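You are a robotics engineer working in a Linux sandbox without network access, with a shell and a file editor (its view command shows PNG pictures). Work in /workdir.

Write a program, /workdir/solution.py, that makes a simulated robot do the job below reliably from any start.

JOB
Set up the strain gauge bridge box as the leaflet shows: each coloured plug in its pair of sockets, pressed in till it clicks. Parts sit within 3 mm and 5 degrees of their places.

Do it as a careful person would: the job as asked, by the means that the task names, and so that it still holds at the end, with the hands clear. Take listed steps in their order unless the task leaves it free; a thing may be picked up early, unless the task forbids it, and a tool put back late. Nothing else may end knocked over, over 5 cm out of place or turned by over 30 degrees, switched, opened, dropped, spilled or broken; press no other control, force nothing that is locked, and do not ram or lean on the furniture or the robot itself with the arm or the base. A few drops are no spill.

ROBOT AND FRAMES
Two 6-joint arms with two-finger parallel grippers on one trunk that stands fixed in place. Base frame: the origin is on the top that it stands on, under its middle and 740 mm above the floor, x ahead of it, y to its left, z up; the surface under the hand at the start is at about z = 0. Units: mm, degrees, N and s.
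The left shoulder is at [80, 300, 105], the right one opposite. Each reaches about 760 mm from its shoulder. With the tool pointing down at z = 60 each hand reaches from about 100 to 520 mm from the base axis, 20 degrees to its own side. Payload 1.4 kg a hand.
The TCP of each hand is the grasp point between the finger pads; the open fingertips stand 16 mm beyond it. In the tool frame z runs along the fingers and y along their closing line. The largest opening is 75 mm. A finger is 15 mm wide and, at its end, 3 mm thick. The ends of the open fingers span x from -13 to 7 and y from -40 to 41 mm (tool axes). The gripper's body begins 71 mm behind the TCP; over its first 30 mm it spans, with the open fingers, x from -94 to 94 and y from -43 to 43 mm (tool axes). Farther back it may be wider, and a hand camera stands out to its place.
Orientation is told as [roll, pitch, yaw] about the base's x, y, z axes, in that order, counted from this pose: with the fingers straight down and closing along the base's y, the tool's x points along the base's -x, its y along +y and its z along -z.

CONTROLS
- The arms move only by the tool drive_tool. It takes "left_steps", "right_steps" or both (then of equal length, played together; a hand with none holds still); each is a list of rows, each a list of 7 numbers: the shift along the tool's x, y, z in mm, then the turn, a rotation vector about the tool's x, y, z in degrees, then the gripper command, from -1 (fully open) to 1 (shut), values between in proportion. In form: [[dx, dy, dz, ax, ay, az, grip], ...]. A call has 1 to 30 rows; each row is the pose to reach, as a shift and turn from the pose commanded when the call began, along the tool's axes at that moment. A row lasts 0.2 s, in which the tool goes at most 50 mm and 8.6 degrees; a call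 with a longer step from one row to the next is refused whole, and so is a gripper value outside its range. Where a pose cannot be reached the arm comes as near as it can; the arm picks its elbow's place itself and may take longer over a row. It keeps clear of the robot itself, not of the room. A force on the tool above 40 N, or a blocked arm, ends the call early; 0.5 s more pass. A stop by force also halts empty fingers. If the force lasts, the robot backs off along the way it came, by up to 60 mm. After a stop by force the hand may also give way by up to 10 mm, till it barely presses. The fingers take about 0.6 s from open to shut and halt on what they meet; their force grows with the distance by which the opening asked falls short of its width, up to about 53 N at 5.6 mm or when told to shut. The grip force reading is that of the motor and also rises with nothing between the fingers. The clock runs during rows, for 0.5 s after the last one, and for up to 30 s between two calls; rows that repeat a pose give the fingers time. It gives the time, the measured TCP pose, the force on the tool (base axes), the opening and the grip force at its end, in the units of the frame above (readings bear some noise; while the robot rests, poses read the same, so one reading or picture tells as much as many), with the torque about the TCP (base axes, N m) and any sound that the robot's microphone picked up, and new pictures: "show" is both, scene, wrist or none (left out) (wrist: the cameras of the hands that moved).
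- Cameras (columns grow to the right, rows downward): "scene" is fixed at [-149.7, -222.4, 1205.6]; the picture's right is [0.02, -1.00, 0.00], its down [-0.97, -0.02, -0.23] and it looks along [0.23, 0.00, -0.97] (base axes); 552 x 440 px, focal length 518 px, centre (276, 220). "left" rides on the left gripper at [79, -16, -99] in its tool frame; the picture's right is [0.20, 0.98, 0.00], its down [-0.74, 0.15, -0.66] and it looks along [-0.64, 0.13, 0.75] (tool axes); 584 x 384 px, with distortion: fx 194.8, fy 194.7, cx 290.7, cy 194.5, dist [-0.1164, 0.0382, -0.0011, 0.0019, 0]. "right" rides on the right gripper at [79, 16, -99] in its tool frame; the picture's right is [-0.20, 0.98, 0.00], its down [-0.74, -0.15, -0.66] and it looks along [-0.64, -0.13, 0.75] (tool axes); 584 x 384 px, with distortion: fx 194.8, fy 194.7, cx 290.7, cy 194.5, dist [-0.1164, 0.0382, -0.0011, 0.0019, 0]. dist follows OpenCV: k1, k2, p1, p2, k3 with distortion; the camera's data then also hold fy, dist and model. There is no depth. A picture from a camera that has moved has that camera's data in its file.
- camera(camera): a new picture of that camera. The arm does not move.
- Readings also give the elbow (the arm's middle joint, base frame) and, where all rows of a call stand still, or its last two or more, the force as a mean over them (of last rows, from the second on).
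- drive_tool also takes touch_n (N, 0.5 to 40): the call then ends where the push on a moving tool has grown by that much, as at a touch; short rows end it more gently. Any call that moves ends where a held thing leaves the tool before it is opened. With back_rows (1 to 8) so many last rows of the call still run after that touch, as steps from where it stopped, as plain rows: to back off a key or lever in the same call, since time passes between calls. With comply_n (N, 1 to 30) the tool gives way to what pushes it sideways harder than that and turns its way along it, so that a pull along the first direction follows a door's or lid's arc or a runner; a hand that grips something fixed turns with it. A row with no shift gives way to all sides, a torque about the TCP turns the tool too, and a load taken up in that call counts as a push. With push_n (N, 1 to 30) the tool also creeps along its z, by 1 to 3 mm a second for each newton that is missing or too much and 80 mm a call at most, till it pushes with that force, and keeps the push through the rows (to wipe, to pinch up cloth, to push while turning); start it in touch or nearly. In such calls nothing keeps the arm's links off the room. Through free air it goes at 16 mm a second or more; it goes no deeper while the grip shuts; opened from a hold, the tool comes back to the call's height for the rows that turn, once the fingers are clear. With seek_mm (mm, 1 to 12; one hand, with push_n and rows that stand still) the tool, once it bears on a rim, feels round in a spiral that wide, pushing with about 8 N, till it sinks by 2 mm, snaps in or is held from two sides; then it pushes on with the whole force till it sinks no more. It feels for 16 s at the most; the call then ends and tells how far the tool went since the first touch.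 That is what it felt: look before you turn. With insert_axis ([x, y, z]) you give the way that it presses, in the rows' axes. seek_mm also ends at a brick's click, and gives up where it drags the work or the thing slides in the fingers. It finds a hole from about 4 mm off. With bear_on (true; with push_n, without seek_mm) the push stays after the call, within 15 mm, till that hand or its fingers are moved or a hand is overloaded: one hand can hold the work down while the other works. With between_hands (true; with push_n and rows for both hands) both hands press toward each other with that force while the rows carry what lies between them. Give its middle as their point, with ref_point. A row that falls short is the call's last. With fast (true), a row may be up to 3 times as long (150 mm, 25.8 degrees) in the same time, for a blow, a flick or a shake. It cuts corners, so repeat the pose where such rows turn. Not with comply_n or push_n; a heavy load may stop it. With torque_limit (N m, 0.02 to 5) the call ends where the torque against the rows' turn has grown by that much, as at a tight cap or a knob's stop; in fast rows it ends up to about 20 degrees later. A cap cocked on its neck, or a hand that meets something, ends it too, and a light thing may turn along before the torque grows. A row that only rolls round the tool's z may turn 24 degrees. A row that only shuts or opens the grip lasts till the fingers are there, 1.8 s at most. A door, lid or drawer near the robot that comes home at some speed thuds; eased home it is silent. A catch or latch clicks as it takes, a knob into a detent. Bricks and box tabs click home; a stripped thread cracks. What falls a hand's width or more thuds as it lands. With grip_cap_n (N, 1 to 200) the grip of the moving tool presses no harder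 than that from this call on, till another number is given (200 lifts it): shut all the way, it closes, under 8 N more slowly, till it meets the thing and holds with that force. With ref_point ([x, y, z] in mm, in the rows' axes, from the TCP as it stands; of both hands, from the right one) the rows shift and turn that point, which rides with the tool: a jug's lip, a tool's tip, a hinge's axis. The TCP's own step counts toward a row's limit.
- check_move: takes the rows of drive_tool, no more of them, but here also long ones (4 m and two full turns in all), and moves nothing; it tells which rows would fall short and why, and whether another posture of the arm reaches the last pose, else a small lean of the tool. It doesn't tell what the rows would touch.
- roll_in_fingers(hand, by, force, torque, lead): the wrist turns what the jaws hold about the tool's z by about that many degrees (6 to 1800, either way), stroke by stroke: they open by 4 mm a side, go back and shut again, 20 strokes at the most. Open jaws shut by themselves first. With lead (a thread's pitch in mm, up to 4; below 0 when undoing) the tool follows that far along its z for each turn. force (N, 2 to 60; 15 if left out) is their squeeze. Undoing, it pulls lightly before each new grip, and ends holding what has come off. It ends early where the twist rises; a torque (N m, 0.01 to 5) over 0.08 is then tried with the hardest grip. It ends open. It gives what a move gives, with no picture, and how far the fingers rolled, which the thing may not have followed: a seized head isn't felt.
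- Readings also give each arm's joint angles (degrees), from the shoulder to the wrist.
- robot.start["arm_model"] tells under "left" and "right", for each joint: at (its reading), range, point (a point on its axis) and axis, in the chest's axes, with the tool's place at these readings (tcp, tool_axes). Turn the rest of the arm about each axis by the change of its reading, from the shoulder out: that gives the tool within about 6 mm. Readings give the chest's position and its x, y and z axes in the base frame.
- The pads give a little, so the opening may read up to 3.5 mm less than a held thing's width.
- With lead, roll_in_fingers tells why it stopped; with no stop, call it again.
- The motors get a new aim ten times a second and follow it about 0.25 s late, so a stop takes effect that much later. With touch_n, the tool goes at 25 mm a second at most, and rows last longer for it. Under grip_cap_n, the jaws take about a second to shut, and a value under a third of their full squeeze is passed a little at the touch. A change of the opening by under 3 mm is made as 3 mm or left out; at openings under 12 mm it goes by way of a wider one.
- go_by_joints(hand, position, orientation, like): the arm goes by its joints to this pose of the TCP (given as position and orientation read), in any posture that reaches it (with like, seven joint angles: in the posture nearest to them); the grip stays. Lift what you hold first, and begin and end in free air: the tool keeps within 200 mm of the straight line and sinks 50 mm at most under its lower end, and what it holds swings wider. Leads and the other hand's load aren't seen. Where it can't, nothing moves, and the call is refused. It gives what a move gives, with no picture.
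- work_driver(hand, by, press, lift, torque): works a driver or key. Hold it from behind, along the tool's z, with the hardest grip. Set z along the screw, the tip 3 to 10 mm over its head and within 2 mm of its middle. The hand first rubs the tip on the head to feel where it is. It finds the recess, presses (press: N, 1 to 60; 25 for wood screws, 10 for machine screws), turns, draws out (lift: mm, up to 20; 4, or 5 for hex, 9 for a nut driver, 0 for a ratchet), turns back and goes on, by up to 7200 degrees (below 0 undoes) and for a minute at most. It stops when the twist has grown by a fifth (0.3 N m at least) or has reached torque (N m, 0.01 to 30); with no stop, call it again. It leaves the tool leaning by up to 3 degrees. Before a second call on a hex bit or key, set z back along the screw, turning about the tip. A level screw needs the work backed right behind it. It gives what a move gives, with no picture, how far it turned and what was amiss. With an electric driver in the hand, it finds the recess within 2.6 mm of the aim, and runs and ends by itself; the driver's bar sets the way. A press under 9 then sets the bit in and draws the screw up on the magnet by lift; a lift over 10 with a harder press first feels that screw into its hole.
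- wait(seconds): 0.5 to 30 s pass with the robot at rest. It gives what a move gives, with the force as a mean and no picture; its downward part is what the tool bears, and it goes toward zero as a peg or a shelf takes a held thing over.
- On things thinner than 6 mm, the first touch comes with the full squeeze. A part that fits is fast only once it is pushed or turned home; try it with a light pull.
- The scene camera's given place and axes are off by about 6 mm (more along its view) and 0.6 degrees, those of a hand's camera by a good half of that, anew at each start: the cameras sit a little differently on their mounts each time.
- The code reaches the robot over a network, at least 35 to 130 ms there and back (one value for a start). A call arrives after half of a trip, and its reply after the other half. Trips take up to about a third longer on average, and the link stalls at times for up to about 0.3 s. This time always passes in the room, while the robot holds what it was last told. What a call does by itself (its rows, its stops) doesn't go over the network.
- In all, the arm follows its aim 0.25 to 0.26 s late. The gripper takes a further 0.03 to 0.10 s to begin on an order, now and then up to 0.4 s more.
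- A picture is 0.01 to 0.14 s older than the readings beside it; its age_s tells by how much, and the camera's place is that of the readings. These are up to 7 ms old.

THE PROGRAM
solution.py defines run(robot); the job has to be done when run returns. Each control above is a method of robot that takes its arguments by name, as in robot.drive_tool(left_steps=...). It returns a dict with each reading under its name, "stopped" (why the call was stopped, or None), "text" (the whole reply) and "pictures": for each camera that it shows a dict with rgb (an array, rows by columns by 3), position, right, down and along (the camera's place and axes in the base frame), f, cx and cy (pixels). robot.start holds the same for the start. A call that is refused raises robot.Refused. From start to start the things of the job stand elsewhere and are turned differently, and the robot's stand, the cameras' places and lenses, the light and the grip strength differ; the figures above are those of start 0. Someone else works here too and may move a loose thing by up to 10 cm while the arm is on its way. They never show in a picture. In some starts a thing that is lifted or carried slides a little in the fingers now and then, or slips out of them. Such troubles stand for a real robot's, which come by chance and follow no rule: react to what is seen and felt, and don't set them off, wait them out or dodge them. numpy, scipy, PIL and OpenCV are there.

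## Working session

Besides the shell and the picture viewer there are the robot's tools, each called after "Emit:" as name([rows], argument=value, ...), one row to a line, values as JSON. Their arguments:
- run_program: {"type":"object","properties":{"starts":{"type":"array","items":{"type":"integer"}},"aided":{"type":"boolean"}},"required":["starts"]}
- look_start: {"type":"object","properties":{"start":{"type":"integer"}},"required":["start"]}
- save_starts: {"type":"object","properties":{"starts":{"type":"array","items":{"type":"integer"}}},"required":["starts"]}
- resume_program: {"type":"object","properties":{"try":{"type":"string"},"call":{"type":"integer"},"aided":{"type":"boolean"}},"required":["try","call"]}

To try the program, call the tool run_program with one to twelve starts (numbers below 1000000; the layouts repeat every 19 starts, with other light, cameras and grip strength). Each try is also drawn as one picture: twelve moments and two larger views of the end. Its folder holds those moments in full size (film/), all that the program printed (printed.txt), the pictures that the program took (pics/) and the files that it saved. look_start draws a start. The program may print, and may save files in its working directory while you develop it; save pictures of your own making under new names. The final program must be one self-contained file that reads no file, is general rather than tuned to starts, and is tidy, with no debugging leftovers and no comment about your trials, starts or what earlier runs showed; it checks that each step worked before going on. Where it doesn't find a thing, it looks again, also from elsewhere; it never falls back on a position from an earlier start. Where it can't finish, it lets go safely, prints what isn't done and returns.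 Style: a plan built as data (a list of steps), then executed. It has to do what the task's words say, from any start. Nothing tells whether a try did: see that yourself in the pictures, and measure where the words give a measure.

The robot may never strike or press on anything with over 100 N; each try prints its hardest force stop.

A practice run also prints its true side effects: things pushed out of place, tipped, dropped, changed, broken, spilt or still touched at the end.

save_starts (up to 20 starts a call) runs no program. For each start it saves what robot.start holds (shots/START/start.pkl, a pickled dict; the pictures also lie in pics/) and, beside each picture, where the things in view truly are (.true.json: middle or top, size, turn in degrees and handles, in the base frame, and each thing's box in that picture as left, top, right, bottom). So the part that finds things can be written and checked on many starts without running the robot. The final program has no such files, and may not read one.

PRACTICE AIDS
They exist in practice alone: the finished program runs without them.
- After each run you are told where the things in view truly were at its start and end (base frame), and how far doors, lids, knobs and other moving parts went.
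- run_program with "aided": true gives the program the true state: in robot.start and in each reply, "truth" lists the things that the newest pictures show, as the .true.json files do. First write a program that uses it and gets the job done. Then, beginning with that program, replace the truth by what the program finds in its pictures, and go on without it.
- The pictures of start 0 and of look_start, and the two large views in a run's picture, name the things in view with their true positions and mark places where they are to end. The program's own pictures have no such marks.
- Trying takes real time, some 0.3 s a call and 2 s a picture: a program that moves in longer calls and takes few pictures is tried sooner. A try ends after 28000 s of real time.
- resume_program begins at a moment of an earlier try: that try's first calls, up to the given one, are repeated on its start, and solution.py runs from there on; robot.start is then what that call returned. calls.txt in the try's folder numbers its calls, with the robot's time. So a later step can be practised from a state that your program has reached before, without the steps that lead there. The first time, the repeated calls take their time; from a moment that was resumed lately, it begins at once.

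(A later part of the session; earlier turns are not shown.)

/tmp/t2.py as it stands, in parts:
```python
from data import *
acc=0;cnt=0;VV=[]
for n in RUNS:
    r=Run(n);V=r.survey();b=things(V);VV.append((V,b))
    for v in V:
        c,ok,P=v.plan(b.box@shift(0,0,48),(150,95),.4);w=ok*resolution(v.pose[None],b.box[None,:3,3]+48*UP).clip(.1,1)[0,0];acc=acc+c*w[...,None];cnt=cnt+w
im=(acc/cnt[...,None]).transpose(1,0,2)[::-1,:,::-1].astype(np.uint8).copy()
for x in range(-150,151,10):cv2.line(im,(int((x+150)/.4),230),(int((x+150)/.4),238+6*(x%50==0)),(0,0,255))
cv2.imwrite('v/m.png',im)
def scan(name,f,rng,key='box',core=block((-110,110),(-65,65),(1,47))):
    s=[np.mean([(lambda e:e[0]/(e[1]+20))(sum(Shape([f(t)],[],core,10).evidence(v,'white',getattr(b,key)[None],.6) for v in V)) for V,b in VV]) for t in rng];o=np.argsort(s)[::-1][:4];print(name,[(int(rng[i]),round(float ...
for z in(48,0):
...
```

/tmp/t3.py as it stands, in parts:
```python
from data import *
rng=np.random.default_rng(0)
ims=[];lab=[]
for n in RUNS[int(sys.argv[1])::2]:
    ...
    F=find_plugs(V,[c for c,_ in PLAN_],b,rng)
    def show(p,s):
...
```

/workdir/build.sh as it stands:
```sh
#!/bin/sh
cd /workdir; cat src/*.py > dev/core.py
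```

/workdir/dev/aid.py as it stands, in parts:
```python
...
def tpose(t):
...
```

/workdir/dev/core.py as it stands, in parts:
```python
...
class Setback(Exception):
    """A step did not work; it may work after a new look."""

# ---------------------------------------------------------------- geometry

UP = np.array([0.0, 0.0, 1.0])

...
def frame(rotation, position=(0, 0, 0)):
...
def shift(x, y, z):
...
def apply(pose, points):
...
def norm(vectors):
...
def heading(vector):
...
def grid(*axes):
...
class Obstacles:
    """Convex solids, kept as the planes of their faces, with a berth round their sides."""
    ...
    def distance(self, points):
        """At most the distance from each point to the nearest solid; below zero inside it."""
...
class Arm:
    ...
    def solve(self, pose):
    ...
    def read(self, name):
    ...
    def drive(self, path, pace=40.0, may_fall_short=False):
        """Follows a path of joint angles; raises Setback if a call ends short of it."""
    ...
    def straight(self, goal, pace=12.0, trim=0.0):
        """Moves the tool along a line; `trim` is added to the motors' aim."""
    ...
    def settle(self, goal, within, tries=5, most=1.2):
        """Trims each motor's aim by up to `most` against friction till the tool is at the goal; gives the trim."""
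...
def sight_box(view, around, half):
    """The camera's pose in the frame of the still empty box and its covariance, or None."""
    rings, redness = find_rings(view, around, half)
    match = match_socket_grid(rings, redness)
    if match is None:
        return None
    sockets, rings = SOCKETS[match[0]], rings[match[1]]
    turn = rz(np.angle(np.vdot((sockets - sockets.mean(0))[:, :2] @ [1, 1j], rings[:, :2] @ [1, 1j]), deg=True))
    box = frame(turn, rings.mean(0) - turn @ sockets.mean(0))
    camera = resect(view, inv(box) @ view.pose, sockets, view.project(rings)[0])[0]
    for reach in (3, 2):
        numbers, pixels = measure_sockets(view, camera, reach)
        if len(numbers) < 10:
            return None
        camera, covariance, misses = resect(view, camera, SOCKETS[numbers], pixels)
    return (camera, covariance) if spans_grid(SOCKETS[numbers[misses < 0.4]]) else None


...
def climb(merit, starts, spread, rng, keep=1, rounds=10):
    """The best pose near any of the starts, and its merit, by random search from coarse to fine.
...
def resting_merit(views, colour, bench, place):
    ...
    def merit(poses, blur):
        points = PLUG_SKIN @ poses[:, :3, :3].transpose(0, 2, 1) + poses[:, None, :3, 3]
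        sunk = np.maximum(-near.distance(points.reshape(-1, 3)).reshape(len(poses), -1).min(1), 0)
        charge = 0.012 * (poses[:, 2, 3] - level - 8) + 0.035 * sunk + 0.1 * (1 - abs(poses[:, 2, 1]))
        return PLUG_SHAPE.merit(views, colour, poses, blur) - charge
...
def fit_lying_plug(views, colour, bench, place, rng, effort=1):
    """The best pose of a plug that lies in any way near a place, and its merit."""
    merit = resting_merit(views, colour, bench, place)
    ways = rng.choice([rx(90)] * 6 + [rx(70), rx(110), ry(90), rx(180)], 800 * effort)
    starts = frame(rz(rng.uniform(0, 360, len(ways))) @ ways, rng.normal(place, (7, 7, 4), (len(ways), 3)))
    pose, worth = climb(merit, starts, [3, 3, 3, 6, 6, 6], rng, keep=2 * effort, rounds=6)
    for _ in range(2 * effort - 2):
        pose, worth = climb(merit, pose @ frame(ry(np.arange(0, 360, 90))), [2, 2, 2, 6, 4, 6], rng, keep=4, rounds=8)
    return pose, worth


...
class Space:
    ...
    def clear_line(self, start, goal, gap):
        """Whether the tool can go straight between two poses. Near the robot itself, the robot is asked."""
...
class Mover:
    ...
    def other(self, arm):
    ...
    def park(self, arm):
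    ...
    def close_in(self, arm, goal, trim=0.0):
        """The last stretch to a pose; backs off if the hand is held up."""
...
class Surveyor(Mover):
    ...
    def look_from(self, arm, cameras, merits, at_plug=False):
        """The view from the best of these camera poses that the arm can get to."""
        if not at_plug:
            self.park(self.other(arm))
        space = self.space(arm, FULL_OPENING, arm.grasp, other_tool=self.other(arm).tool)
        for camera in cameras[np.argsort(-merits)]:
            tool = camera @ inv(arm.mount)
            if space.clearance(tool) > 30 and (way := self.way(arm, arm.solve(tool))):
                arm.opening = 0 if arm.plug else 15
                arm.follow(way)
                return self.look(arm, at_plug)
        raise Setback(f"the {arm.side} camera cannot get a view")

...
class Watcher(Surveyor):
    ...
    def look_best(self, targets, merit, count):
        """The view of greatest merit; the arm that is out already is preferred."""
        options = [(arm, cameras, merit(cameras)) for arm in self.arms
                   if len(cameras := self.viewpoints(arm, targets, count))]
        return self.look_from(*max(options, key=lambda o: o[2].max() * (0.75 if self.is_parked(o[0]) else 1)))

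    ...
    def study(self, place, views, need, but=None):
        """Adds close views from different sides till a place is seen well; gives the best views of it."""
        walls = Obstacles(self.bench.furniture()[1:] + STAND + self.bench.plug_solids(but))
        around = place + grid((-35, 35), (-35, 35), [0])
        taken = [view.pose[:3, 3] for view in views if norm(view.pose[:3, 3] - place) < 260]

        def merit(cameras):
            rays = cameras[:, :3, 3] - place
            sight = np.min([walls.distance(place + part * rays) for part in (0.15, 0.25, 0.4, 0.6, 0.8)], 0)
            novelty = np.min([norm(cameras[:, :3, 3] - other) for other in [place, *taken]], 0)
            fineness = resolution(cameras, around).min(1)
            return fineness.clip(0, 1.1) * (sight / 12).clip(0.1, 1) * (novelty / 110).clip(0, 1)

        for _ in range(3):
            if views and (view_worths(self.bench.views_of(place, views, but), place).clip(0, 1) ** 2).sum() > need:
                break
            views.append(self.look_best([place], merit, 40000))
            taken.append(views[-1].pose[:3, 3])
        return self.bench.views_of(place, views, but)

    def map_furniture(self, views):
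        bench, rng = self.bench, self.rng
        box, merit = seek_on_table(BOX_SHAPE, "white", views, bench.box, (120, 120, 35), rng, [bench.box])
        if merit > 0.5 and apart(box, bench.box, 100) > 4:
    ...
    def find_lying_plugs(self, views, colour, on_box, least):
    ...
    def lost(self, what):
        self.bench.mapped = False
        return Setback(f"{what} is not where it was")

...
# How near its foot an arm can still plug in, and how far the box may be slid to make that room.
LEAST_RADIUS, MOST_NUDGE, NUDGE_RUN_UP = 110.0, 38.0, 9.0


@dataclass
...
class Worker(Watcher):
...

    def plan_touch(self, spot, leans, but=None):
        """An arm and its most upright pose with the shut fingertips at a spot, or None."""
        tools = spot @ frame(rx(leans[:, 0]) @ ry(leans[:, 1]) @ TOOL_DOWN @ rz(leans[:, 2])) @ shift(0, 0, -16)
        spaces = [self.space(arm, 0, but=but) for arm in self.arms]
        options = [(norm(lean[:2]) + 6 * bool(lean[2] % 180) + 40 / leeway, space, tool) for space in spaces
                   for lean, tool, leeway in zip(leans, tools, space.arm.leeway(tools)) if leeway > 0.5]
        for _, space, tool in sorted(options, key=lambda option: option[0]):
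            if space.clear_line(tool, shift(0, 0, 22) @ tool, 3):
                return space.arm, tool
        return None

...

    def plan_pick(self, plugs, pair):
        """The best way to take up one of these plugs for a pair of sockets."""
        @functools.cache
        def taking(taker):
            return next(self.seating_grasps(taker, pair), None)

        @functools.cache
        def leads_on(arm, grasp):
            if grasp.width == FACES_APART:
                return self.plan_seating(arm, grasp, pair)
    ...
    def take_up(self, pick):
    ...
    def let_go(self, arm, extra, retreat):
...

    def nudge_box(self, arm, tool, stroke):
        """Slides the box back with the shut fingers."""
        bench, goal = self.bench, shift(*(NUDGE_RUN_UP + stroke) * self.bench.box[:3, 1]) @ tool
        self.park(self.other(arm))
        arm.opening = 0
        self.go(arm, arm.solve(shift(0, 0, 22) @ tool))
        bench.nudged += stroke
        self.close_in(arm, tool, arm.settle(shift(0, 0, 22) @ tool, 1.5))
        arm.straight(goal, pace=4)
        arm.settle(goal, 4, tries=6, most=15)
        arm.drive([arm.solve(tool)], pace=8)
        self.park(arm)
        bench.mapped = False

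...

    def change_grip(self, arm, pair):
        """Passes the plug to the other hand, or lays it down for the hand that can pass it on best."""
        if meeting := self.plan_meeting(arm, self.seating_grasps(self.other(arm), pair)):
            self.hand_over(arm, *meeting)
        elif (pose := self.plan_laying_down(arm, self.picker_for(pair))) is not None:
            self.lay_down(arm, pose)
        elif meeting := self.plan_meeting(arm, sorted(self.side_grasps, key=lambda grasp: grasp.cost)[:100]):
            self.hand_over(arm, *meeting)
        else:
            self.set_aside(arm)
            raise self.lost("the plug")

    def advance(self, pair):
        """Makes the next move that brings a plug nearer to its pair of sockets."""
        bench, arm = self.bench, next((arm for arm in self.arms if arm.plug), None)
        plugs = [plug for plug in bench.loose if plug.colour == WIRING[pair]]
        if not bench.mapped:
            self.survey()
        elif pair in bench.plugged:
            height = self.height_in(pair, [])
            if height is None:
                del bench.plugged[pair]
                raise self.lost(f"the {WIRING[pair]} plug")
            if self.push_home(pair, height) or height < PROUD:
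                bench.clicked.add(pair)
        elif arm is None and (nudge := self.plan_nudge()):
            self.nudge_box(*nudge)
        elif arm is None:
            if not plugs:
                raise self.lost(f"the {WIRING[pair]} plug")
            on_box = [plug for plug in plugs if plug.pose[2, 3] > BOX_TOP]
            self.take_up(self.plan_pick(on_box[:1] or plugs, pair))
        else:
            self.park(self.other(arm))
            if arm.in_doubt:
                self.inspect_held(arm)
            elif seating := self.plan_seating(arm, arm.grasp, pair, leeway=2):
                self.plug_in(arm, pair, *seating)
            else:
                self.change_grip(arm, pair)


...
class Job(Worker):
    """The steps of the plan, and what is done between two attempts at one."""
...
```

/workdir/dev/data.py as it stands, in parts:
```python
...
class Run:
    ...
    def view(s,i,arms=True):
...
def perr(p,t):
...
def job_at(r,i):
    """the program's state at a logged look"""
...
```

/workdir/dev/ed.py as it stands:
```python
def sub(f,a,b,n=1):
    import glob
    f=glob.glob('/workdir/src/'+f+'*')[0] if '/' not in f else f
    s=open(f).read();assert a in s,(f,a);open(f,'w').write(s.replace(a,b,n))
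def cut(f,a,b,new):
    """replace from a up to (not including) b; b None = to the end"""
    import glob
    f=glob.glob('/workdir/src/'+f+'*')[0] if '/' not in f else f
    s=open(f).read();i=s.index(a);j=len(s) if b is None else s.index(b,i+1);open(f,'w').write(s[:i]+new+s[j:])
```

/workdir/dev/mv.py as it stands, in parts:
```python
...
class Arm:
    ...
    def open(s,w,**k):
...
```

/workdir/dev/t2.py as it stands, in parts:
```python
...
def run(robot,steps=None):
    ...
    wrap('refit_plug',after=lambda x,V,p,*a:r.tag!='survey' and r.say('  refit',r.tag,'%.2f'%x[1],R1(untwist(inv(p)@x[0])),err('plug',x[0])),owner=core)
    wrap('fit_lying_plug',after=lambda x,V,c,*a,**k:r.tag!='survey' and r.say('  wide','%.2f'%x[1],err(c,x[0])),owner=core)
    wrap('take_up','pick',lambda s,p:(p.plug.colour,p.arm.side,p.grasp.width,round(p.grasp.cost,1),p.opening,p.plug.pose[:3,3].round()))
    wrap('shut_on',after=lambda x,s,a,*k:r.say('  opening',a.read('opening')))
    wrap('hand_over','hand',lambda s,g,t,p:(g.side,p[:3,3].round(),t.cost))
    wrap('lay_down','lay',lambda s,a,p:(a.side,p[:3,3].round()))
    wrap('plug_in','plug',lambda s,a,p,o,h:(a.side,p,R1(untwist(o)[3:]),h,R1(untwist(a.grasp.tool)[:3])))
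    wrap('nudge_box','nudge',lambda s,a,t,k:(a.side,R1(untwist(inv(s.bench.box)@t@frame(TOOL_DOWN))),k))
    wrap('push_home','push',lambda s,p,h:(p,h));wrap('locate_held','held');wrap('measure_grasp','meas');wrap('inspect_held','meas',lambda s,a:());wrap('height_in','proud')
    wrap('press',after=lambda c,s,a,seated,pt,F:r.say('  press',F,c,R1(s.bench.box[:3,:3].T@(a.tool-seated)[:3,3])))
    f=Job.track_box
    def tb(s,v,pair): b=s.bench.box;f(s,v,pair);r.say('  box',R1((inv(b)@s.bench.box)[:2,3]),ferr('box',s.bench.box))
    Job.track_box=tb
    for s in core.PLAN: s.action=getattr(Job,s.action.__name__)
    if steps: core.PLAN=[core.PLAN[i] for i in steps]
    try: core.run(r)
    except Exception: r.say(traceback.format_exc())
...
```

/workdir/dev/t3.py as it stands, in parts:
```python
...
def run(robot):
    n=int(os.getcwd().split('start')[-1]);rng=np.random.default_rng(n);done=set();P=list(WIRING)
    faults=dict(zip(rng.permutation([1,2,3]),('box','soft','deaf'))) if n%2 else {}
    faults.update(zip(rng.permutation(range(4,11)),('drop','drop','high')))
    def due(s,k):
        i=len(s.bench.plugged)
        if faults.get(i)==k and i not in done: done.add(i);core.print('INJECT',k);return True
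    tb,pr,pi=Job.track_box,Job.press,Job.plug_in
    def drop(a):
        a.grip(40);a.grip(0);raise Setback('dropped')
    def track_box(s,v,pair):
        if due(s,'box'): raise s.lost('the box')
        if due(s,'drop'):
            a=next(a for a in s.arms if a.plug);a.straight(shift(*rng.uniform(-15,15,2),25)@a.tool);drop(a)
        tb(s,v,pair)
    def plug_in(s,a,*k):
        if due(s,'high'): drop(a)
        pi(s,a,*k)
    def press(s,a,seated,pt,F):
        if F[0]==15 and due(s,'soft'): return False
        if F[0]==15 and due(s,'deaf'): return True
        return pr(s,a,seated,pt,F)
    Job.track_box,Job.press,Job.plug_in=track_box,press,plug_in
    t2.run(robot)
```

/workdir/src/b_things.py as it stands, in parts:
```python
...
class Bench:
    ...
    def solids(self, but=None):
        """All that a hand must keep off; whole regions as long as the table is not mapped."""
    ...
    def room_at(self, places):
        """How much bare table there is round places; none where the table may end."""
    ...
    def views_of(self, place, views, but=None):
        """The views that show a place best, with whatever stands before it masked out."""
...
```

Emit:
run_program(starts=[57,58,60,61,69,70], aided=true)

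```text
start 57: the program ran to its end; ended at 2761 s after 1503 calls; force stops 0; side effects: none; picture: runs/026_start57/film.png
truly, at the start (base frame, mm): bridge box middle [228.0, -300.0, 24.0], turned -80.0 degrees; black link plug middle [262.0, -96.0, 31.0], turned -90.0 degrees; blue dummy plug middle [262.0, -514.0, 31.0], turned -90.0 degrees; yellow shunt plug middle [13.0, -110.0, 8.0], turned 33.0 degrees; white gain plug middle [369.0, -193.0, 8.0], turned -2.0 degrees; black link plug middle [52.0, -476.0, 8.0], turned -5.0 degrees; green dummy plug middle [404.0, 32.0, 8.0], turned 96.0 degrees; red shunt plug middle [255.0, -684.0, 8.0], turned -119.0 degrees; orange gain plug middle [262.0, -24.0, 31.0], turned -90.0 degrees; black link plug middle [331.0, 97.0, 8.0], turned 32.0 degrees; red shunt plug middle [262.0, -586.0, 31.0], turned -90.0 degrees; white gain plug middle [82.0, -704.0, 8.0], turned 144.0 degrees; leaflet middle [508.0, -290.0, 133.0], turned -89.0 degrees; plug board middle [260.0, -60.0, 11.0], turned -90.0 degrees; resistor board middle [260.0, -550.0, 11.0], turned -90.0 degrees
truly, at the end (base frame, mm): bridge box middle [228.0, -300.0, 24.0], turned -80.0 degrees; black link plug middle [246.0, -212.0, 57.0], turned -80.0 degrees; blue dummy plug middle [256.0, -267.0, 57.0], turned -80.0 degrees; yellow shunt plug middle [266.0, -322.0, 57.0], turned -80.0 degrees; white gain plug middle [276.0, -377.0, 57.0], turned -80.0 degrees; black link plug middle [163.0, -226.0, 58.0], turned 100.0 degrees; green dummy plug middle [215.0, -274.0, 57.0], turned 100.0 degrees; red shunt plug middle [183.0, -337.0, 57.0], turned -80.0 degrees; orange gain plug middle [235.0, -384.0, 57.0], turned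 -80.0 degrees; black link plug middle [204.0, -220.0, 57.0], turned 100.0 degrees; red shunt plug middle [225.0, -329.0, 58.0], turned 100.0 degrees; white gain plug middle [194.0, -392.0, 57.0], turned -80.0 degrees; resistor board middle [260.0, -550.0, 11.0], turned -90.0 degrees; leaflet middle [508.0, -290.0, 133.0], turned -89.0 degrees; plug board middle [259.0, -60.0, 11.0], turned -90.0 degrees

start 58: the program ran to its end; ended at 1666 s after 1013 calls; force stops 0; side effects: none; picture: runs/026_start58/film.png
truly, at the start (base frame, mm): bridge box middle [361.0, -203.0, 24.0], turned -53.0 degrees; black link plug middle [253.0, -24.0, 31.0], turned -45.0 degrees; blue dummy plug middle [549.0, -320.0, 31.0], turned -45.0 degrees; yellow shunt plug middle [178.0, 66.0, 13.0], turned -140.0 degrees; white gain plug middle [245.0, 143.0, 10.0], turned 30.0 degrees; black link plug middle [672.0, -280.0, 12.0], turned 105.0 degrees; green dummy plug middle [358.0, -7.0, 8.0], turned -5.0 degrees; red shunt plug middle [661.0, -463.0, 8.0], turned -39.0 degrees; orange gain plug middle [202.0, 27.0, 31.0], turned -45.0 degrees; black link plug middle [397.0, -39.0, 8.0], turned -33.0 degrees; red shunt plug middle [600.0, -371.0, 31.0], turned -45.0 degrees; white gain plug middle [493.0, -443.0, 11.0], turned 61.0 degrees; resistor board middle [573.0, -346.0, 11.0], turned -45.0 degrees; leaflet middle [578.0, 11.0, 133.0], turned -40.0 degrees; plug board middle [226.0, 0.0, 11.0], turned -45.0 degrees
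truly, at the end (base frame, mm): bridge box middle [361.0, -203.0, 24.0], turned -53.0 degrees; black link plug middle [337.0, -115.0, 57.0], turned -53.0 degrees; blue dummy plug middle [371.0, -160.0, 57.0], turned -53.0 degrees; yellow shunt plug middle [404.0, -204.0, 57.0], turned -53.0 degrees; white gain plug middle [439.0, -249.0, 57.0], turned -53.0 degrees; black link plug middle [303.0, -141.0, 57.0], turned -53.0 degrees; green dummy plug middle [337.0, -185.0, 57.0], turned -53.0 degrees; red shunt plug middle [338.0, -255.0, 57.0], turned -53.0 degrees; orange gain plug middle [405.0, -274.0, 57.0], turned 127.0 degrees; black link plug middle [270.0, -166.0, 57.0], turned 127.0 degrees; red shunt plug middle [371.0, -229.0, 57.0], turned -53.0 degrees; white gain plug middle [372.0, -299.0, 57.0], turned -53.0 degrees; plug board middle [226.0, 0.0, 11.0], turned -45.0 degrees; resistor board middle [575.0, -345.0, 11.0], turned -46.0 degrees

start 60: the program ran to its end; ended at 3716 s after 1814 calls; force stops 1, the hardest at 40 N; side effects: none; picture: runs/026_start60/film.png
truly, at the start (base frame, mm): bridge box middle [285.0, -255.0, 24.0], turned -90.0 degrees; black link plug middle [317.0, -45.0, 31.0], turned -89.0 degrees; blue dummy plug middle [312.0, -464.0, 31.0], turned -90.0 degrees; yellow shunt plug middle [149.0, -109.0, 8.0], turned -16.0 degrees; white gain plug middle [86.0, -140.0, 8.0], turned -93.0 degrees; black link plug middle [158.0, -486.0, 8.0], turned -165.0 degrees; green dummy plug middle [124.0, -3.0, 8.0], turned 88.0 degrees; red shunt plug middle [172.0, -321.0, 8.0], turned 6.0 degrees; orange gain plug middle [315.0, 27.0, 31.0], turned -89.0 degrees; black link plug middle [409.0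, -164.0, 8.0], turned 122.0 degrees; red shunt plug middle [312.0, -536.0, 31.0], turned -90.0 degrees; white gain plug middle [341.0, -455.0, 14.0], turned -4.0 degrees; leaflet middle [570.0, -229.0, 133.0], turned -91.0 degrees; resistor board middle [310.0, -500.0, 11.0], turned -90.0 degrees; plug board middle [314.0, -9.0, 11.0], turned -89.0 degrees
truly, at the end (base frame, mm): bridge box middle [285.0, -255.0, 24.0], turned -90.0 degrees; black link plug middle [319.0, -171.0, 57.0], turned -90.0 degrees; blue dummy plug middle [319.0, -227.0, 57.0], turned -90.0 degrees; yellow shunt plug middle [319.0, -283.0, 57.0], turned -90.0 degrees; white gain plug middle [319.0, -339.0, 57.0], turned -90.0 degrees; black link plug middle [277.0, -171.0, 57.0], turned 90.0 degrees; green dummy plug middle [277.0, -227.0, 57.0], turned -90.0 degrees; red shunt plug middle [172.0, -300.0, 8.0], turned -76.0 degrees; orange gain plug middle [277.0, -339.0, 57.0], turned -90.0 degrees; black link plug middle [235.0, -172.0, 57.0], turned 90.0 degrees; red shunt plug middle [277.0, -283.0, 57.0], turned -90.0 degrees; white gain plug middle [341.0, -455.0, 14.0], turned -4.0 degrees; resistor board middle [310.0, -500.0, 11.0], turned -90.0 degrees; leaflet middle [570.0, -229.0, 133.0], turned -91.0 degrees; plug board middle [314.0, -9.0, 11.0], turned -89.0 degrees

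start 61: the program ran to its end; ended at 1885 s after 914 calls; force stops 0; side effects: none; picture: runs/026_start61/film.png
truly, at the start (base frame, mm): bridge box middle [285.0, -155.0, 24.0], turned -90.0 degrees; black link plug middle [310.0, 52.0, 31.0], turned -95.0 degrees; blue dummy plug middle [312.0, -364.0, 31.0], turned -90.0 degrees; yellow shunt plug middle [395.0, -38.0, 8.0], turned 104.0 degrees; white gain plug middle [407.0, -110.0, 8.0], turned 120.0 degrees; black link plug middle [428.0, -410.0, 8.0], turned 97.0 degrees; green dummy plug middle [351.0, 225.0, 8.0], turned -108.0 degrees; red shunt plug middle [184.0, -351.0, 10.0], turned 77.0 degrees; orange gain plug middle [315.0, 124.0, 31.0], turned -95.0 degrees; black link plug middle [437.0, 97.0, 11.0], turned -21.0 degrees; red shunt plug middle [312.0, -436.0, 31.0], turned -90.0 degrees; white gain plug middle [157.0, -115.0, 8.0], turned -147.0 degrees; resistor board middle [310.0, -400.0, 11.0], turned -90.0 degrees; leaflet middle [583.0, -194.0, 133.0], turned -85.0 degrees; plug board middle [310.0, 88.0, 11.0], turned -95.0 degrees
truly, at the end (base frame, mm): bridge box middle [285.0, -155.0, 24.0], turned -90.0 degrees; black link plug middle [319.0, -71.0, 57.0], turned -90.0 degrees; blue dummy plug middle [319.0, -127.0, 58.0], turned 90.0 degrees; yellow shunt plug middle [319.0, -183.0, 63.0], turned -90.0 degrees; white gain plug middle [407.0, -110.0, 8.0], turned 120.0 degrees; black link plug middle [277.0, -71.0, 57.0], turned 90.0 degrees; green dummy plug middle [277.0, -127.0, 57.0], turned 90.0 degrees; red shunt plug middle [184.0, -351.0, 10.0], turned 77.0 degrees; orange gain plug middle [300.0, -225.0, 70.0], turned -90.0 degrees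; black link plug middle [437.0, 97.0, 11.0], turned -21.0 degrees; red shunt plug middle [277.0, -183.0, 57.0], turned -90.0 degrees; white gain plug middle [319.0, -239.0, 57.0], turned -90.0 degrees; resistor board middle [310.0, -400.0, 11.0], turned -90.0 degrees; plug board middle [310.0, 88.0, 11.0], turned -95.0 degrees; leaflet middle [583.0, -194.0, 133.0], turned -85.0 degrees

start 69: the program ran to its end; ended at 1780 s after 1137 calls; force stops 0; side effects: none; picture: runs/026_start69/film.png
truly, at the start (base frame, mm): bridge box middle [382.0, -191.0, 24.0], turned -45.0 degrees; black link plug middle [253.0, -24.0, 31.0], turned -45.0 degrees; blue dummy plug middle [549.0, -320.0, 31.0], turned -45.0 degrees; yellow shunt plug middle [124.0, 64.0, 8.0], turned 166.0 degrees; white gain plug middle [83.0, -125.0, 8.0], turned 105.0 degrees; black link plug middle [360.0, -370.0, 8.0], turned 156.0 degrees; green dummy plug middle [198.0, 157.0, 8.0], turned -73.0 degrees; orange gain plug middle [202.0, 27.0, 31.0], turned -45.0 degrees; black link plug middle [253.0, 101.0, 14.0], turned 92.0 degrees; red shunt plug middle [600.0, -371.0, 31.0], turned -45.0 degrees; white gain plug middle [543.0, -161.0, 8.0], turned -51.0 degrees; resistor board middle [573.0, -346.0, 11.0], turned -45.0 degrees; leaflet middle [588.0, 14.0, 133.0], turned -39.0 degrees; plug board middle [226.0, 0.0, 11.0], turned -45.0 degrees
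truly, at the end (base frame, mm): bridge box middle [382.0, -191.0, 24.0], turned -45.0 degrees; black link plug middle [346.0, -107.0, 57.0], turned -45.0 degrees; blue dummy plug middle [386.0, -147.0, 57.0], turned -45.0 degrees; yellow shunt plug middle [426.0, -187.0, 57.0], turned -45.0 degrees; white gain plug middle [465.0, -226.0, 57.0], turned -45.0 degrees; black link plug middle [287.0, -167.0, 57.0], turned 135.0 degrees; green dummy plug middle [356.0, -176.0, 57.0], turned -45.0 degrees; red shunt plug middle [366.0, -246.0, 57.0], turned -45.0 degrees; orange gain plug middle [435.0, -256.0, 57.0], turned -45.0 degrees; black link plug middle [317.0, -137.0, 57.0], turned -45.0 degrees; red shunt plug middle [396.0, -217.0, 57.0], turned -45.0 degrees; white gain plug middle [406.0, -285.0, 57.0], turned -45.0 degrees; plug board middle [226.0, 0.0, 11.0], turned -45.0 degrees; resistor board middle [572.0, -347.0, 11.0], turned -45.0 degrees

start 70: the program ran to its end; ended at 1424 s after 921 calls; force stops 1, the hardest at 40 N; side effects: none; picture: runs/026_start70/film.png
truly, at the start (base frame, mm): bridge box middle [276.0, -71.0, 24.0], turned -90.0 degrees; black link plug middle [312.0, 154.0, 31.0], turned -90.0 degrees; blue dummy plug middle [312.0, -264.0, 31.0], turned -90.0 degrees; yellow shunt plug middle [194.0, 121.0, 12.0], turned 13.0 degrees; white gain plug middle [247.0, 359.0, 8.0], turned 86.0 degrees; black link plug middle [163.0, -239.0, 8.0], turned 75.0 degrees; green dummy plug middle [408.0, 182.0, 14.0], turned 67.0 degrees; red shunt plug middle [368.0, -390.0, 11.0], turned -109.0 degrees; orange gain plug middle [312.0, 226.0, 31.0], turned -90.0 degrees; black link plug middle [420.0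, 24.0, 8.0], turned 72.0 degrees; red shunt plug middle [312.0, -336.0, 31.0], turned -90.0 degrees; white gain plug middle [367.0, -304.0, 14.0], turned -6.0 degrees; resistor board middle [310.0, -300.0, 11.0], turned -90.0 degrees; plug board middle [310.0, 190.0, 11.0], turned -90.0 degrees; leaflet middle [589.0, -69.0, 133.0], turned -90.0 degrees
truly, at the end (base frame, mm): bridge box middle [276.0, -71.0, 24.0], turned -90.0 degrees; black link plug middle [268.0, 13.0, 57.0], turned -90.0 degrees; blue dummy plug middle [310.0, -43.0, 57.0], turned 90.0 degrees; yellow shunt plug middle [310.0, -99.0, 57.0], turned 90.0 degrees; white gain plug middle [310.0, -155.0, 57.0], turned 90.0 degrees; black link plug middle [226.0, 13.0, 57.0], turned 90.0 degrees; green dummy plug middle [268.0, -43.0, 57.0], turned 90.0 degrees; red shunt plug middle [226.0, -99.0, 57.0], turned 90.0 degrees; orange gain plug middle [268.0, -155.0, 57.0], turned 90.0 degrees; black link plug middle [310.0, 13.0, 57.0], turned 90.0 degrees; red shunt plug middle [268.0, -99.0, 57.0], turned 90.0 degrees; white gain plug middle [226.0, -155.0, 57.0], turned 90.0 degrees; resistor board middle [310.0, -300.0, 11.0], turned -90.0 degrees; plug board middle [310.0, 190.0, 11.0], turned -90.0 degrees
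```

```bash
cd /workdir; python3 dev/sum.py 026 | sed 's/ is not where it was/ lost/g; s/the arm would meet the robot.s body; short by/BODY/g; s/ mm and [0-9.]* degrees)//g; s/<<[0-9]* dropped>>//g' | cut -c1-1500
```

```text
026_start57 cal3.1/2.5 S11@111 bla:rW>! blu:rW> <<154 INJECT box>> <<154 the box lost>> S9@212>! yel:rL_ yel:lNH> <<293 INJECT deaf>>! whi:lNH> <<340 INJECT soft>>-(push@347)! bla:lNH> <<392 INJECT high>> <<393 heard thud>>  S7@463 bla:lNH>! gre:lNH> <<541 INJECT drop>>  S6@594 gre:rW <<608 the plug lost>> S6@661 gre:lW <<679 the plug lost>> S6@713 gre:lW <<730 the plug lost>> S6@785 gre:rW <<804 the plug lost>> S6@856 gre:lW <<875 the plug lost>> S6@915 gre:rLH_ gre:lNH>! red:rW> <<1015 INJECT drop>>  S5@1075 red:rLH_ red:lN_ red:lNH>! ora:rW>! bla:rN <<1218 the black plug lost>> S3@1258 bla:rN_ bla:lNH>! red:rN_ red:lNH>! whi:rN_ whi:lNH>!(push@1493)! <<1503 The bridge box is set up.>> sim 2761 real 2846 cpu 409 bla0.62 gre0.53 bla0.49 whi0.66 red0.52 

026_start58 cal3.4/3.6 S11@110 bla:rW>! blu:rW>! yel:lNH>! whi:lNH>! bla:rN_ bla:lNH>! gre:lNH>! red:rW> <<393 INJECT drop>>  S5@449 red:rN_ red:lNH>! ora:rW> <<535 INJECT high>>  S4@605 ora:lNH>! bla:lNH> <<683 INJECT drop>>  <<719 the right camera cannot get a view>> <<761 the right camera cannot get a view>> S3@807 bla:lNH>! red:rL_ red:lNH>! whi:rN_ whi:lNH>! <<1013 The bridge box is set up.>> sim 1666 real 1758 cpu 234 

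026_start60 cal3.9/3.4 S11@95 bla:rW>! blu:rW>! yel:lNH>! whi:lN <<207 BODY 4.0>> whi:lNH>! bla:rN_ bla:lNH> <<331 INJECT high>> <<332 heard thud>>  S7@388 bla:lNH>! gre:rN_ gre:lNH>! red:rW>! ora:rW>! bla:rN_ bla:lNH> <<640 INJECT drop>>  S3@702 bla:lW <<717 the plug lost>> S2 ['black']@789 <<789 the black plug lost>> S2 ['black']@850 <<850 the black plug lost>> S2 ['black']@934 <<934 the black plug lost>> S3@972 bla:lW <<991 the plug lost>> S2 ['black']@1055 <<1055 the black plug lost>> S2 ['black']@1146 <<1146 the black plug lost>> S3@1218 bla:lW <<1233 the plug lost>> S3@1300 bla:rLHH>! red:rN <<1385 BODY 9.0>> red:rN_ red:lNH> <<1468 INJECT drop>> <<1470 heard thud>>  S2@1505 <<1505 no hand can get at a red plug>> S2@1541 <<1541 no hand can get at a red plug>> S2@1576 <<1576 no hand can get at a red plug>> S2@1608 <<1608 no hand can get at a red plug>> S2@1646 <<1646 no hand can get at a red plug>> S2@1681 <<1681 no hand can get at a red plug>> S2@1714 <<1714 no hand can get at a red plug>> S2@1743 <<1743 no hand can get at a red plug>> S2@1777 <<1777 no hand can get at a red plug>> S2@1812 <<1812 no hand can get at a red plug>> <<1813 plug red into shunt 3; plug white into gain 3; check the plugs>> sim 3716 real 3651 cpu 772 bla0.58 whi0.51 bla0.51 bla0.47 bla0.58 bla0.50 bla0.49 bla0.56 bla0.47 bla0.57 

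026_start61 cal4.2/3.2 S11@114 bla:lW>! blu:rW> <<156 INJECT box>> <<156 the box lost>> S9@210>! yel:rN_ yel:lNH> <<285 INJECT deaf>>! whi:lNH> <<330 INJECT soft>>-(push@338)! bla:rNH>! gre:lNH>! red:rW>! ora:rW> <<478 INJECT drop>>  S3 ['orange']@554 <<554 the orange plug lost>> S3 ['orange']@626 <<626 the orange plug lost>> S4@670 <<670 no hand can get at a orange plug>> S3 ['orange']@747 <<747 the orange plug lost>> S4@825 ora:rN <<827 the orange plug has moved>> ora:rN <<831 the orange plug has moved>> ora:rL <<837 the orange plug has moved>> <<839 no hand can get at a orange plug>> S4@903 ora:rL <<906 the orange plug has moved>> ora:rN <<911 the orange plug has moved>> <<913 no hand can get at a orange plug>> <<914 plug orange into gain 2; plug black into bridge 3; plug red into shunt 3; plug white into gain 3; check the plugs>> sim 1885 real 1882 cpu 335 bla0.63 whi0.51 whi0.51 whi0.51 ora0.46 ora0.46 ora0.46 ora0.56 ora0.47 ora0.53 ora0.47 ora0.47 ora0.52 ora0.53 

026_start69 cal4.5/4.3 S11@121 bla:rW>! blu:rW> <<164 INJECT box>> <<164 the box lost>> S9@212>! yel:lNH> <<273 INJECT soft>>-(push@280)! whi:rN_ whi:lNH> <<373 INJECT deaf>>! bla:rN_ bla:lNH> <<445 INJECT high>> <<446 heard thud>>  S7@494 bla:lN_ bla:lNH>x@566! gre:lNH>! red:rW> <<647 INJECT drop>>  S5@705 red:rN_ red:lNH>! ora:rW> <<801 INJECT drop>>  S4@846 ora:rN_ ora:lNH>! bla:lNH>! red:rN_ red:lNH>! whi:rN_ whi:lNH>!(push@1128)! <<1137 The bridge box is set up.>> sim 1780 real 2004 cpu 252 bla0.67 bla0.58 

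026_start70 cal2.6/3.3 S11@108 bla:lNH>! blu:rW>! yel:lNH>! whi:lNH>! bla:lW> <<298 INJECT drop>>  S7@348 bla:rNH>! gre:lNH>x@441! red:rW>! ora:lW> <<512 INJECT drop>>  S4@556 ora:rN_ ora:lNH>! bla:rN <<630 BODY 6.0>> bla:rN_ bla:rNH>! red:rNH>! whi:rN_ whi:lNH> <<829 INJECT high>>  S1@858 whi:lNH>! <<921 The bridge box is set up.>> sim 1424 real 1525 cpu 187 bla0.54 
```

```bash
cd /workdir; cp -r src /tmp/src_026; cat > /tmp/e.py <<'E'
from ed import *
sub('a_','''

# ---------------------------------------------------------------- geometry''','''

class NoView(Setback):
    """No camera can get to where it would show a place."""


# ---------------------------------------------------------------- geometry''')
sub('j_','''raise Setback(f"the {arm.side} camera cannot get a view")''','''raise NoView(f"the {arm.side} camera cannot get a view")''')
sub('j_','''        return self.look_from(*max(options''','''        if not options:
            raise NoView("no camera can get a view")
        return self.look_from(*max(options''')
sub('j_','''            views.append(self.look_best([place], merit, 40000))
''','''            try:
                views.append(self.look_best([place], merit, 40000))
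            except NoView:
                if views:
                    break
                raise
''')
sub('g_','''        charge = 0.012 * (poses[:, 2, 3] - level - 8) + 0.035''','''        height = np.minimum(poses[:, 2, 3] - 8, points[..., 2].min(1) + 6) - level
        charge = 0.012 * height + 0.035''')
sub('g_','''ry(90), rx(180)], 800 * effort)''','''ry(90), rx(180), rx(0)], 880 * effort)''')
sub('g_','''    pose, worth = climb(merit, starts, [3, 3''','''    upright = starts[:, 2, 2] > 0.9
    starts[upright, 2, 3] = BOX_TOP * (place[2] > BOX_TOP) - PIN_TIPS[2]
    pose, worth = climb(merit, starts, [3, 3''')
sub('k_','''    def plan_touch(self, spot, leans, but=None):
        """An arm and its most upright pose with the shut fingertips at a spot, or None."""''','''    def plan_touch(self, spot, leans, but=None, moves=()):
        """An arm and its most upright pose with the shut fingertips at a spot and room for these moves, or None."""''')
sub('k_','''            if space.clear_line(tool, shift(0, 0, 22) @ tool, 3):''','''            if all(space.clear_line(tool, shift(*move) @ tool, 3) for move in (22 * UP, *moves)):''')
sub('k_','''    def plan_pick(self, plugs, pair):
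        """The best way to take up one of these plugs for a pair of sockets."""''','''    def plan_rake(self, plug):
        """An arm, its pose beside a plug that cannot be gripped, and a move that shoves the plug to a better place."""
        place, ways = plug.pose[:3, 3], rz(np.arange(0, 360, 30))[:, :, 0]
        goals = place + RAKE_STROKE * ways
        room = Obstacles(self.bench.solids(plug)[1:]).distance(goals)
        radius = np.min([norm(goals - arm.foot) for arm in self.arms], 0)
        merits = np.minimum(room, 30) - abs(radius - radius.clip(170, 490)) / 2
        leans = grid((0, 15, -15), (0, 15, -15), range(0, 360, 45))
        for way in ways[np.argsort(-merits)[:8]]:
            run_up = 18 - ((apply(plug.pose, PLUG_SKIN) - place) @ way).min()
            move = (run_up + RAKE_STROKE - 6) * way
            if touch := self.plan_touch(shift(*(place - run_up * way - 2 * UP)), leans, plug, [move]):
                return *touch, move
        self.bench.mapped = False
        raise Setback(f"no hand can get at the {plug.colour} plug")

    def plan_pick(self, plugs, pair):
        """The best way to take up one of these plugs for a pair of sockets, or None."""''')
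sub('k_','''        self.bench.mapped = False
        raise Setback(f"no hand can get at a {plugs[0].colour} plug")''','''        return None''')
sub('k_','''NUDGE_RUN_UP = 110.0, 38.0, 9.0
''','''NUDGE_RUN_UP = 110.0, 38.0, 9.0
RAKE_STROKE = 50.0
''')
cut('k_','    def nudge_box(','    def change_grip','''    def shove(self, arm, tool, move):
        """Shoves what is before the shut fingers along the table; the next survey shows where it got to."""
        clear, goal = shift(0, 0, 22) @ tool, shift(*move) @ tool
        self.park(self.other(arm))
        arm.opening = 0
        self.go(arm, arm.solve(clear))
        self.close_in(arm, tool, arm.settle(clear, 1.5))
        arm.straight(goal, pace=4)
        arm.settle(goal, 4, tries=6, most=15)
        arm.drive([arm.solve(tool)], pace=8)
        self.park(arm)
        self.bench.mapped = False

    def nudge_box(self, arm, tool, stroke):
        self.bench.nudged += stroke
        self.shove(arm, tool, (NUDGE_RUN_UP + stroke) * self.bench.box[:3, 1])

    def set_aside(self, arm):
        """Lets go of the plug just above the barest part of the table, leaning so that it tips onto a face."""
        turn = TOOL_DOWN @ rx(40 * (arm.grasp.width == FACES_APART))
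        depth = max(28, -apply(frame(turn) @ inv(arm.grasp.tool), PLUG_SKIN)[:, 2].min())
        tools = frame(rz(heading(GROUND - arm.foot)) @ turn, GROUND + (depth + 3) * UP)
        space = self.space(arm, arm.grasp.width + 20)
        for tool in tools[np.argsort(-self.bench.room_at(GROUND))]:
            if space.clear_line(tool, tool @ shift(0, 0, -60), 1):
                break
        else:
            raise Setback("there is no room to put the plug down")
        self.go(arm, arm.solve(tool @ shift(0, 0, -60)))
        arm.straight(tool, pace=10)
        self.let_go(arm, 20, -60 * tool[:3, 2])

''')
sub('k_','''            self.take_up(self.plan_pick(on_box[:1] or plugs, pair))''','''            self.fetch(on_box[:1] or plugs, pair)''')
sub('k_','''    def change_grip(''','''    def fetch(self, plugs, pair):
        """Takes up one of these plugs, or else shoves one to where it can be taken up."""
        if pick := self.plan_pick(plugs, pair):
            self.take_up(pick)
        else:
            self.shove(*self.plan_rake(plugs[0]))

    def change_grip(''')
E
PYTHONPATH=dev python3 /tmp/e.py; sed -i "s/    wrap('push_home'/    wrap('shove','shove',lambda s,a,t,m:(a.side,t[:3,3].round(),m.round()))\n&/" dev/t2.py
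./tr 026_start60 702 718 'seek' | cut -c1-150; ./tr 026_start57 594 608 'seek' | cut -c1-150|tail -7
cat > /tmp/a.py <<'E'
from data import *
r=Run('026_start61');I=[i for i in r.cams if 478<i<556];j=job_at(r,I[-1]);V=[r.view(i) for i in I];b=j.bench
t=[t for v in V for t in v.truth if 'orange' in t['name']][-1];print(t['centre'],t['tilt'],t['yaw']);T=tpose(t)
j.study=lambda p,v,need,but=None:b.views_of(p,v,but);j.consider=lambda p,l:print(round(p.merit,2),np.round(perr(p.pose,T)))
for n in(16,22,40):j.find_lying_plugs(V[:n],'orange',True,.5)
r=Run('026_start60');j=job_at(r,[i for i in r.cams if i>1505][0]);b=j.bench;b.mapped=True;p=[p for p in b.loose if p.colour=='red'][0];t0=time.time();a,t,m=j.plan_rake(p);print(p.pose[:3,3],a.side,t[:3,3],m,time.time()-t0)
E
./py /tmp/a.py 2>&1 | tail -20
```

```text
[702 1094s]   refit proud -0.10 [-0.2  0.3 -2.9 -0.  -0.  -0.1] err [-0.5 40.2  0.4] tilt -1 yaw -0
[702 1094s]   refit proud -0.11 [ 0.6  0.1 -0.3  0.  -0.   0. ] err [ -1.2  40.3 -10.7] tilt -1 yaw -0
[702 1094s] consider black 0.33 [ 312. -466.   38.] no truth
[702 1094s] consider black 0.28 [ 372. -465.   38.] no truth
[702 1094s] consider black 0.58 [244. -92.  21.] err [ 1.3 -0.4  0.2] tilt 0 yaw 2
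[702 1094s] surveyed 3 []
[702 1094s] take_up black left 16.0 7.3 32.0 [244. -92.  21.]
[705 1111s]   refit pick 0.50 [ 0.2 -0.2  0.   0.  -0.4 -0.1] err [ 1.1 -0.2  0.2] tilt -0 yaw 2
[705 1111s]   wide 0.60 err [ 0.2 -2.2  0.1] tilt 1 yaw 11
[708 1114s]   refit pick 0.48 [-0.1 -0.2  0.1  0.  -0.4 -0.7] err [1.1 0.1 0.1] tilt -1 yaw 3
[708 1114s]   wide 0.60 err [-2.  -2.   0.4] tilt -6 yaw 10
[711 1119s]   opening 15.1
[713 1121s]   refit held 0.50 [ 0.6  0.2 -0.1  0.   0.  -0. ] err [1.2 0.  0.2] tilt -0 yaw -1
[717 1129s] PRINT plug black into bridge 3: the plug is not where it was
[596 1144s]   refit pick 0.71 [-0.6  0.4 -0.  -1.7 -0.2  0.6] err [ 0.3  0.3 -0.8] tilt -0 yaw 13
[596 1144s]   wide 0.73 err [ 0.6  0.1 -0.6] tilt -1 yaw 1
[599 1147s]   refit pick 0.65 [-0.1  0.5 -0.4 -1.8  0.2  0.7] err [ 0.4 -0.  -0.4] tilt -0 yaw 19
[599 1147s]   wide 0.67 err [ 0.8 -0.1  0.3] tilt -2 yaw -7
[601 1150s]   opening 15.3
[603 1152s]   refit held 0.61 [-0.8  0.5  1.6  0.1  1.   0.1] err [-0.3 -0.3 -0.6] tilt 0 yaw 6
[608 1164s] PRINT plug green into dummy 2: the plug is not where it was
[300.0, -225.0, 70.0] 16 -90.0
0.86 [ 6. 30.]
0.89 [ 5. 29.]
0.92 [ 5. 28.]
[ 165.91 -300.96    9.02] right [ 165.91 -262.47   23.02] [ -0.   -82.49   0.  ] 0.19627690315246582
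```

```bash
cd /workdir; python3 - <<'E'
s=open('dev/t3.py').read()
s=s.replace("faults=dict(zip(rng.permutation([1,2,3]),('box','soft','deaf'))) if n%2 else {}","faults=dict(zip(rng.permutation([1,2,3]),())) if n%2 else {};faults.update({1:'aside',2+n%2:'rake'})")
s=s.replace("        pi(s,a,*k)\n","        if due(s,'aside'): s.set_aside(a);raise s.lost('the plug')\n        pi(s,a,*k)\n    pp=Job.plan_pick;Job.plan_pick=lambda s,*a:None if due(s,'rake') else pp(s,*a)\n")
open('dev/t3.py','w').write(s)
E
./build.sh; python3 dev/lint.py; cat > sm <<'E'
#!/bin/sh
python3 /workdir/dev/sum.py $1 | sed 's/ is not where it was/ lost/g; s/the arm would meet the robot.s body; short by/BODY/g; s/ mm and [0-9.]* degrees)//g; s/<<[0-9]* dropped>>//g; s/<<[0-9]* The bridge box is set up.>>/DONE/; /^$/d' | cut -c1-${2:-1200}
E
chmod +x sm
```

```text
['run']
```

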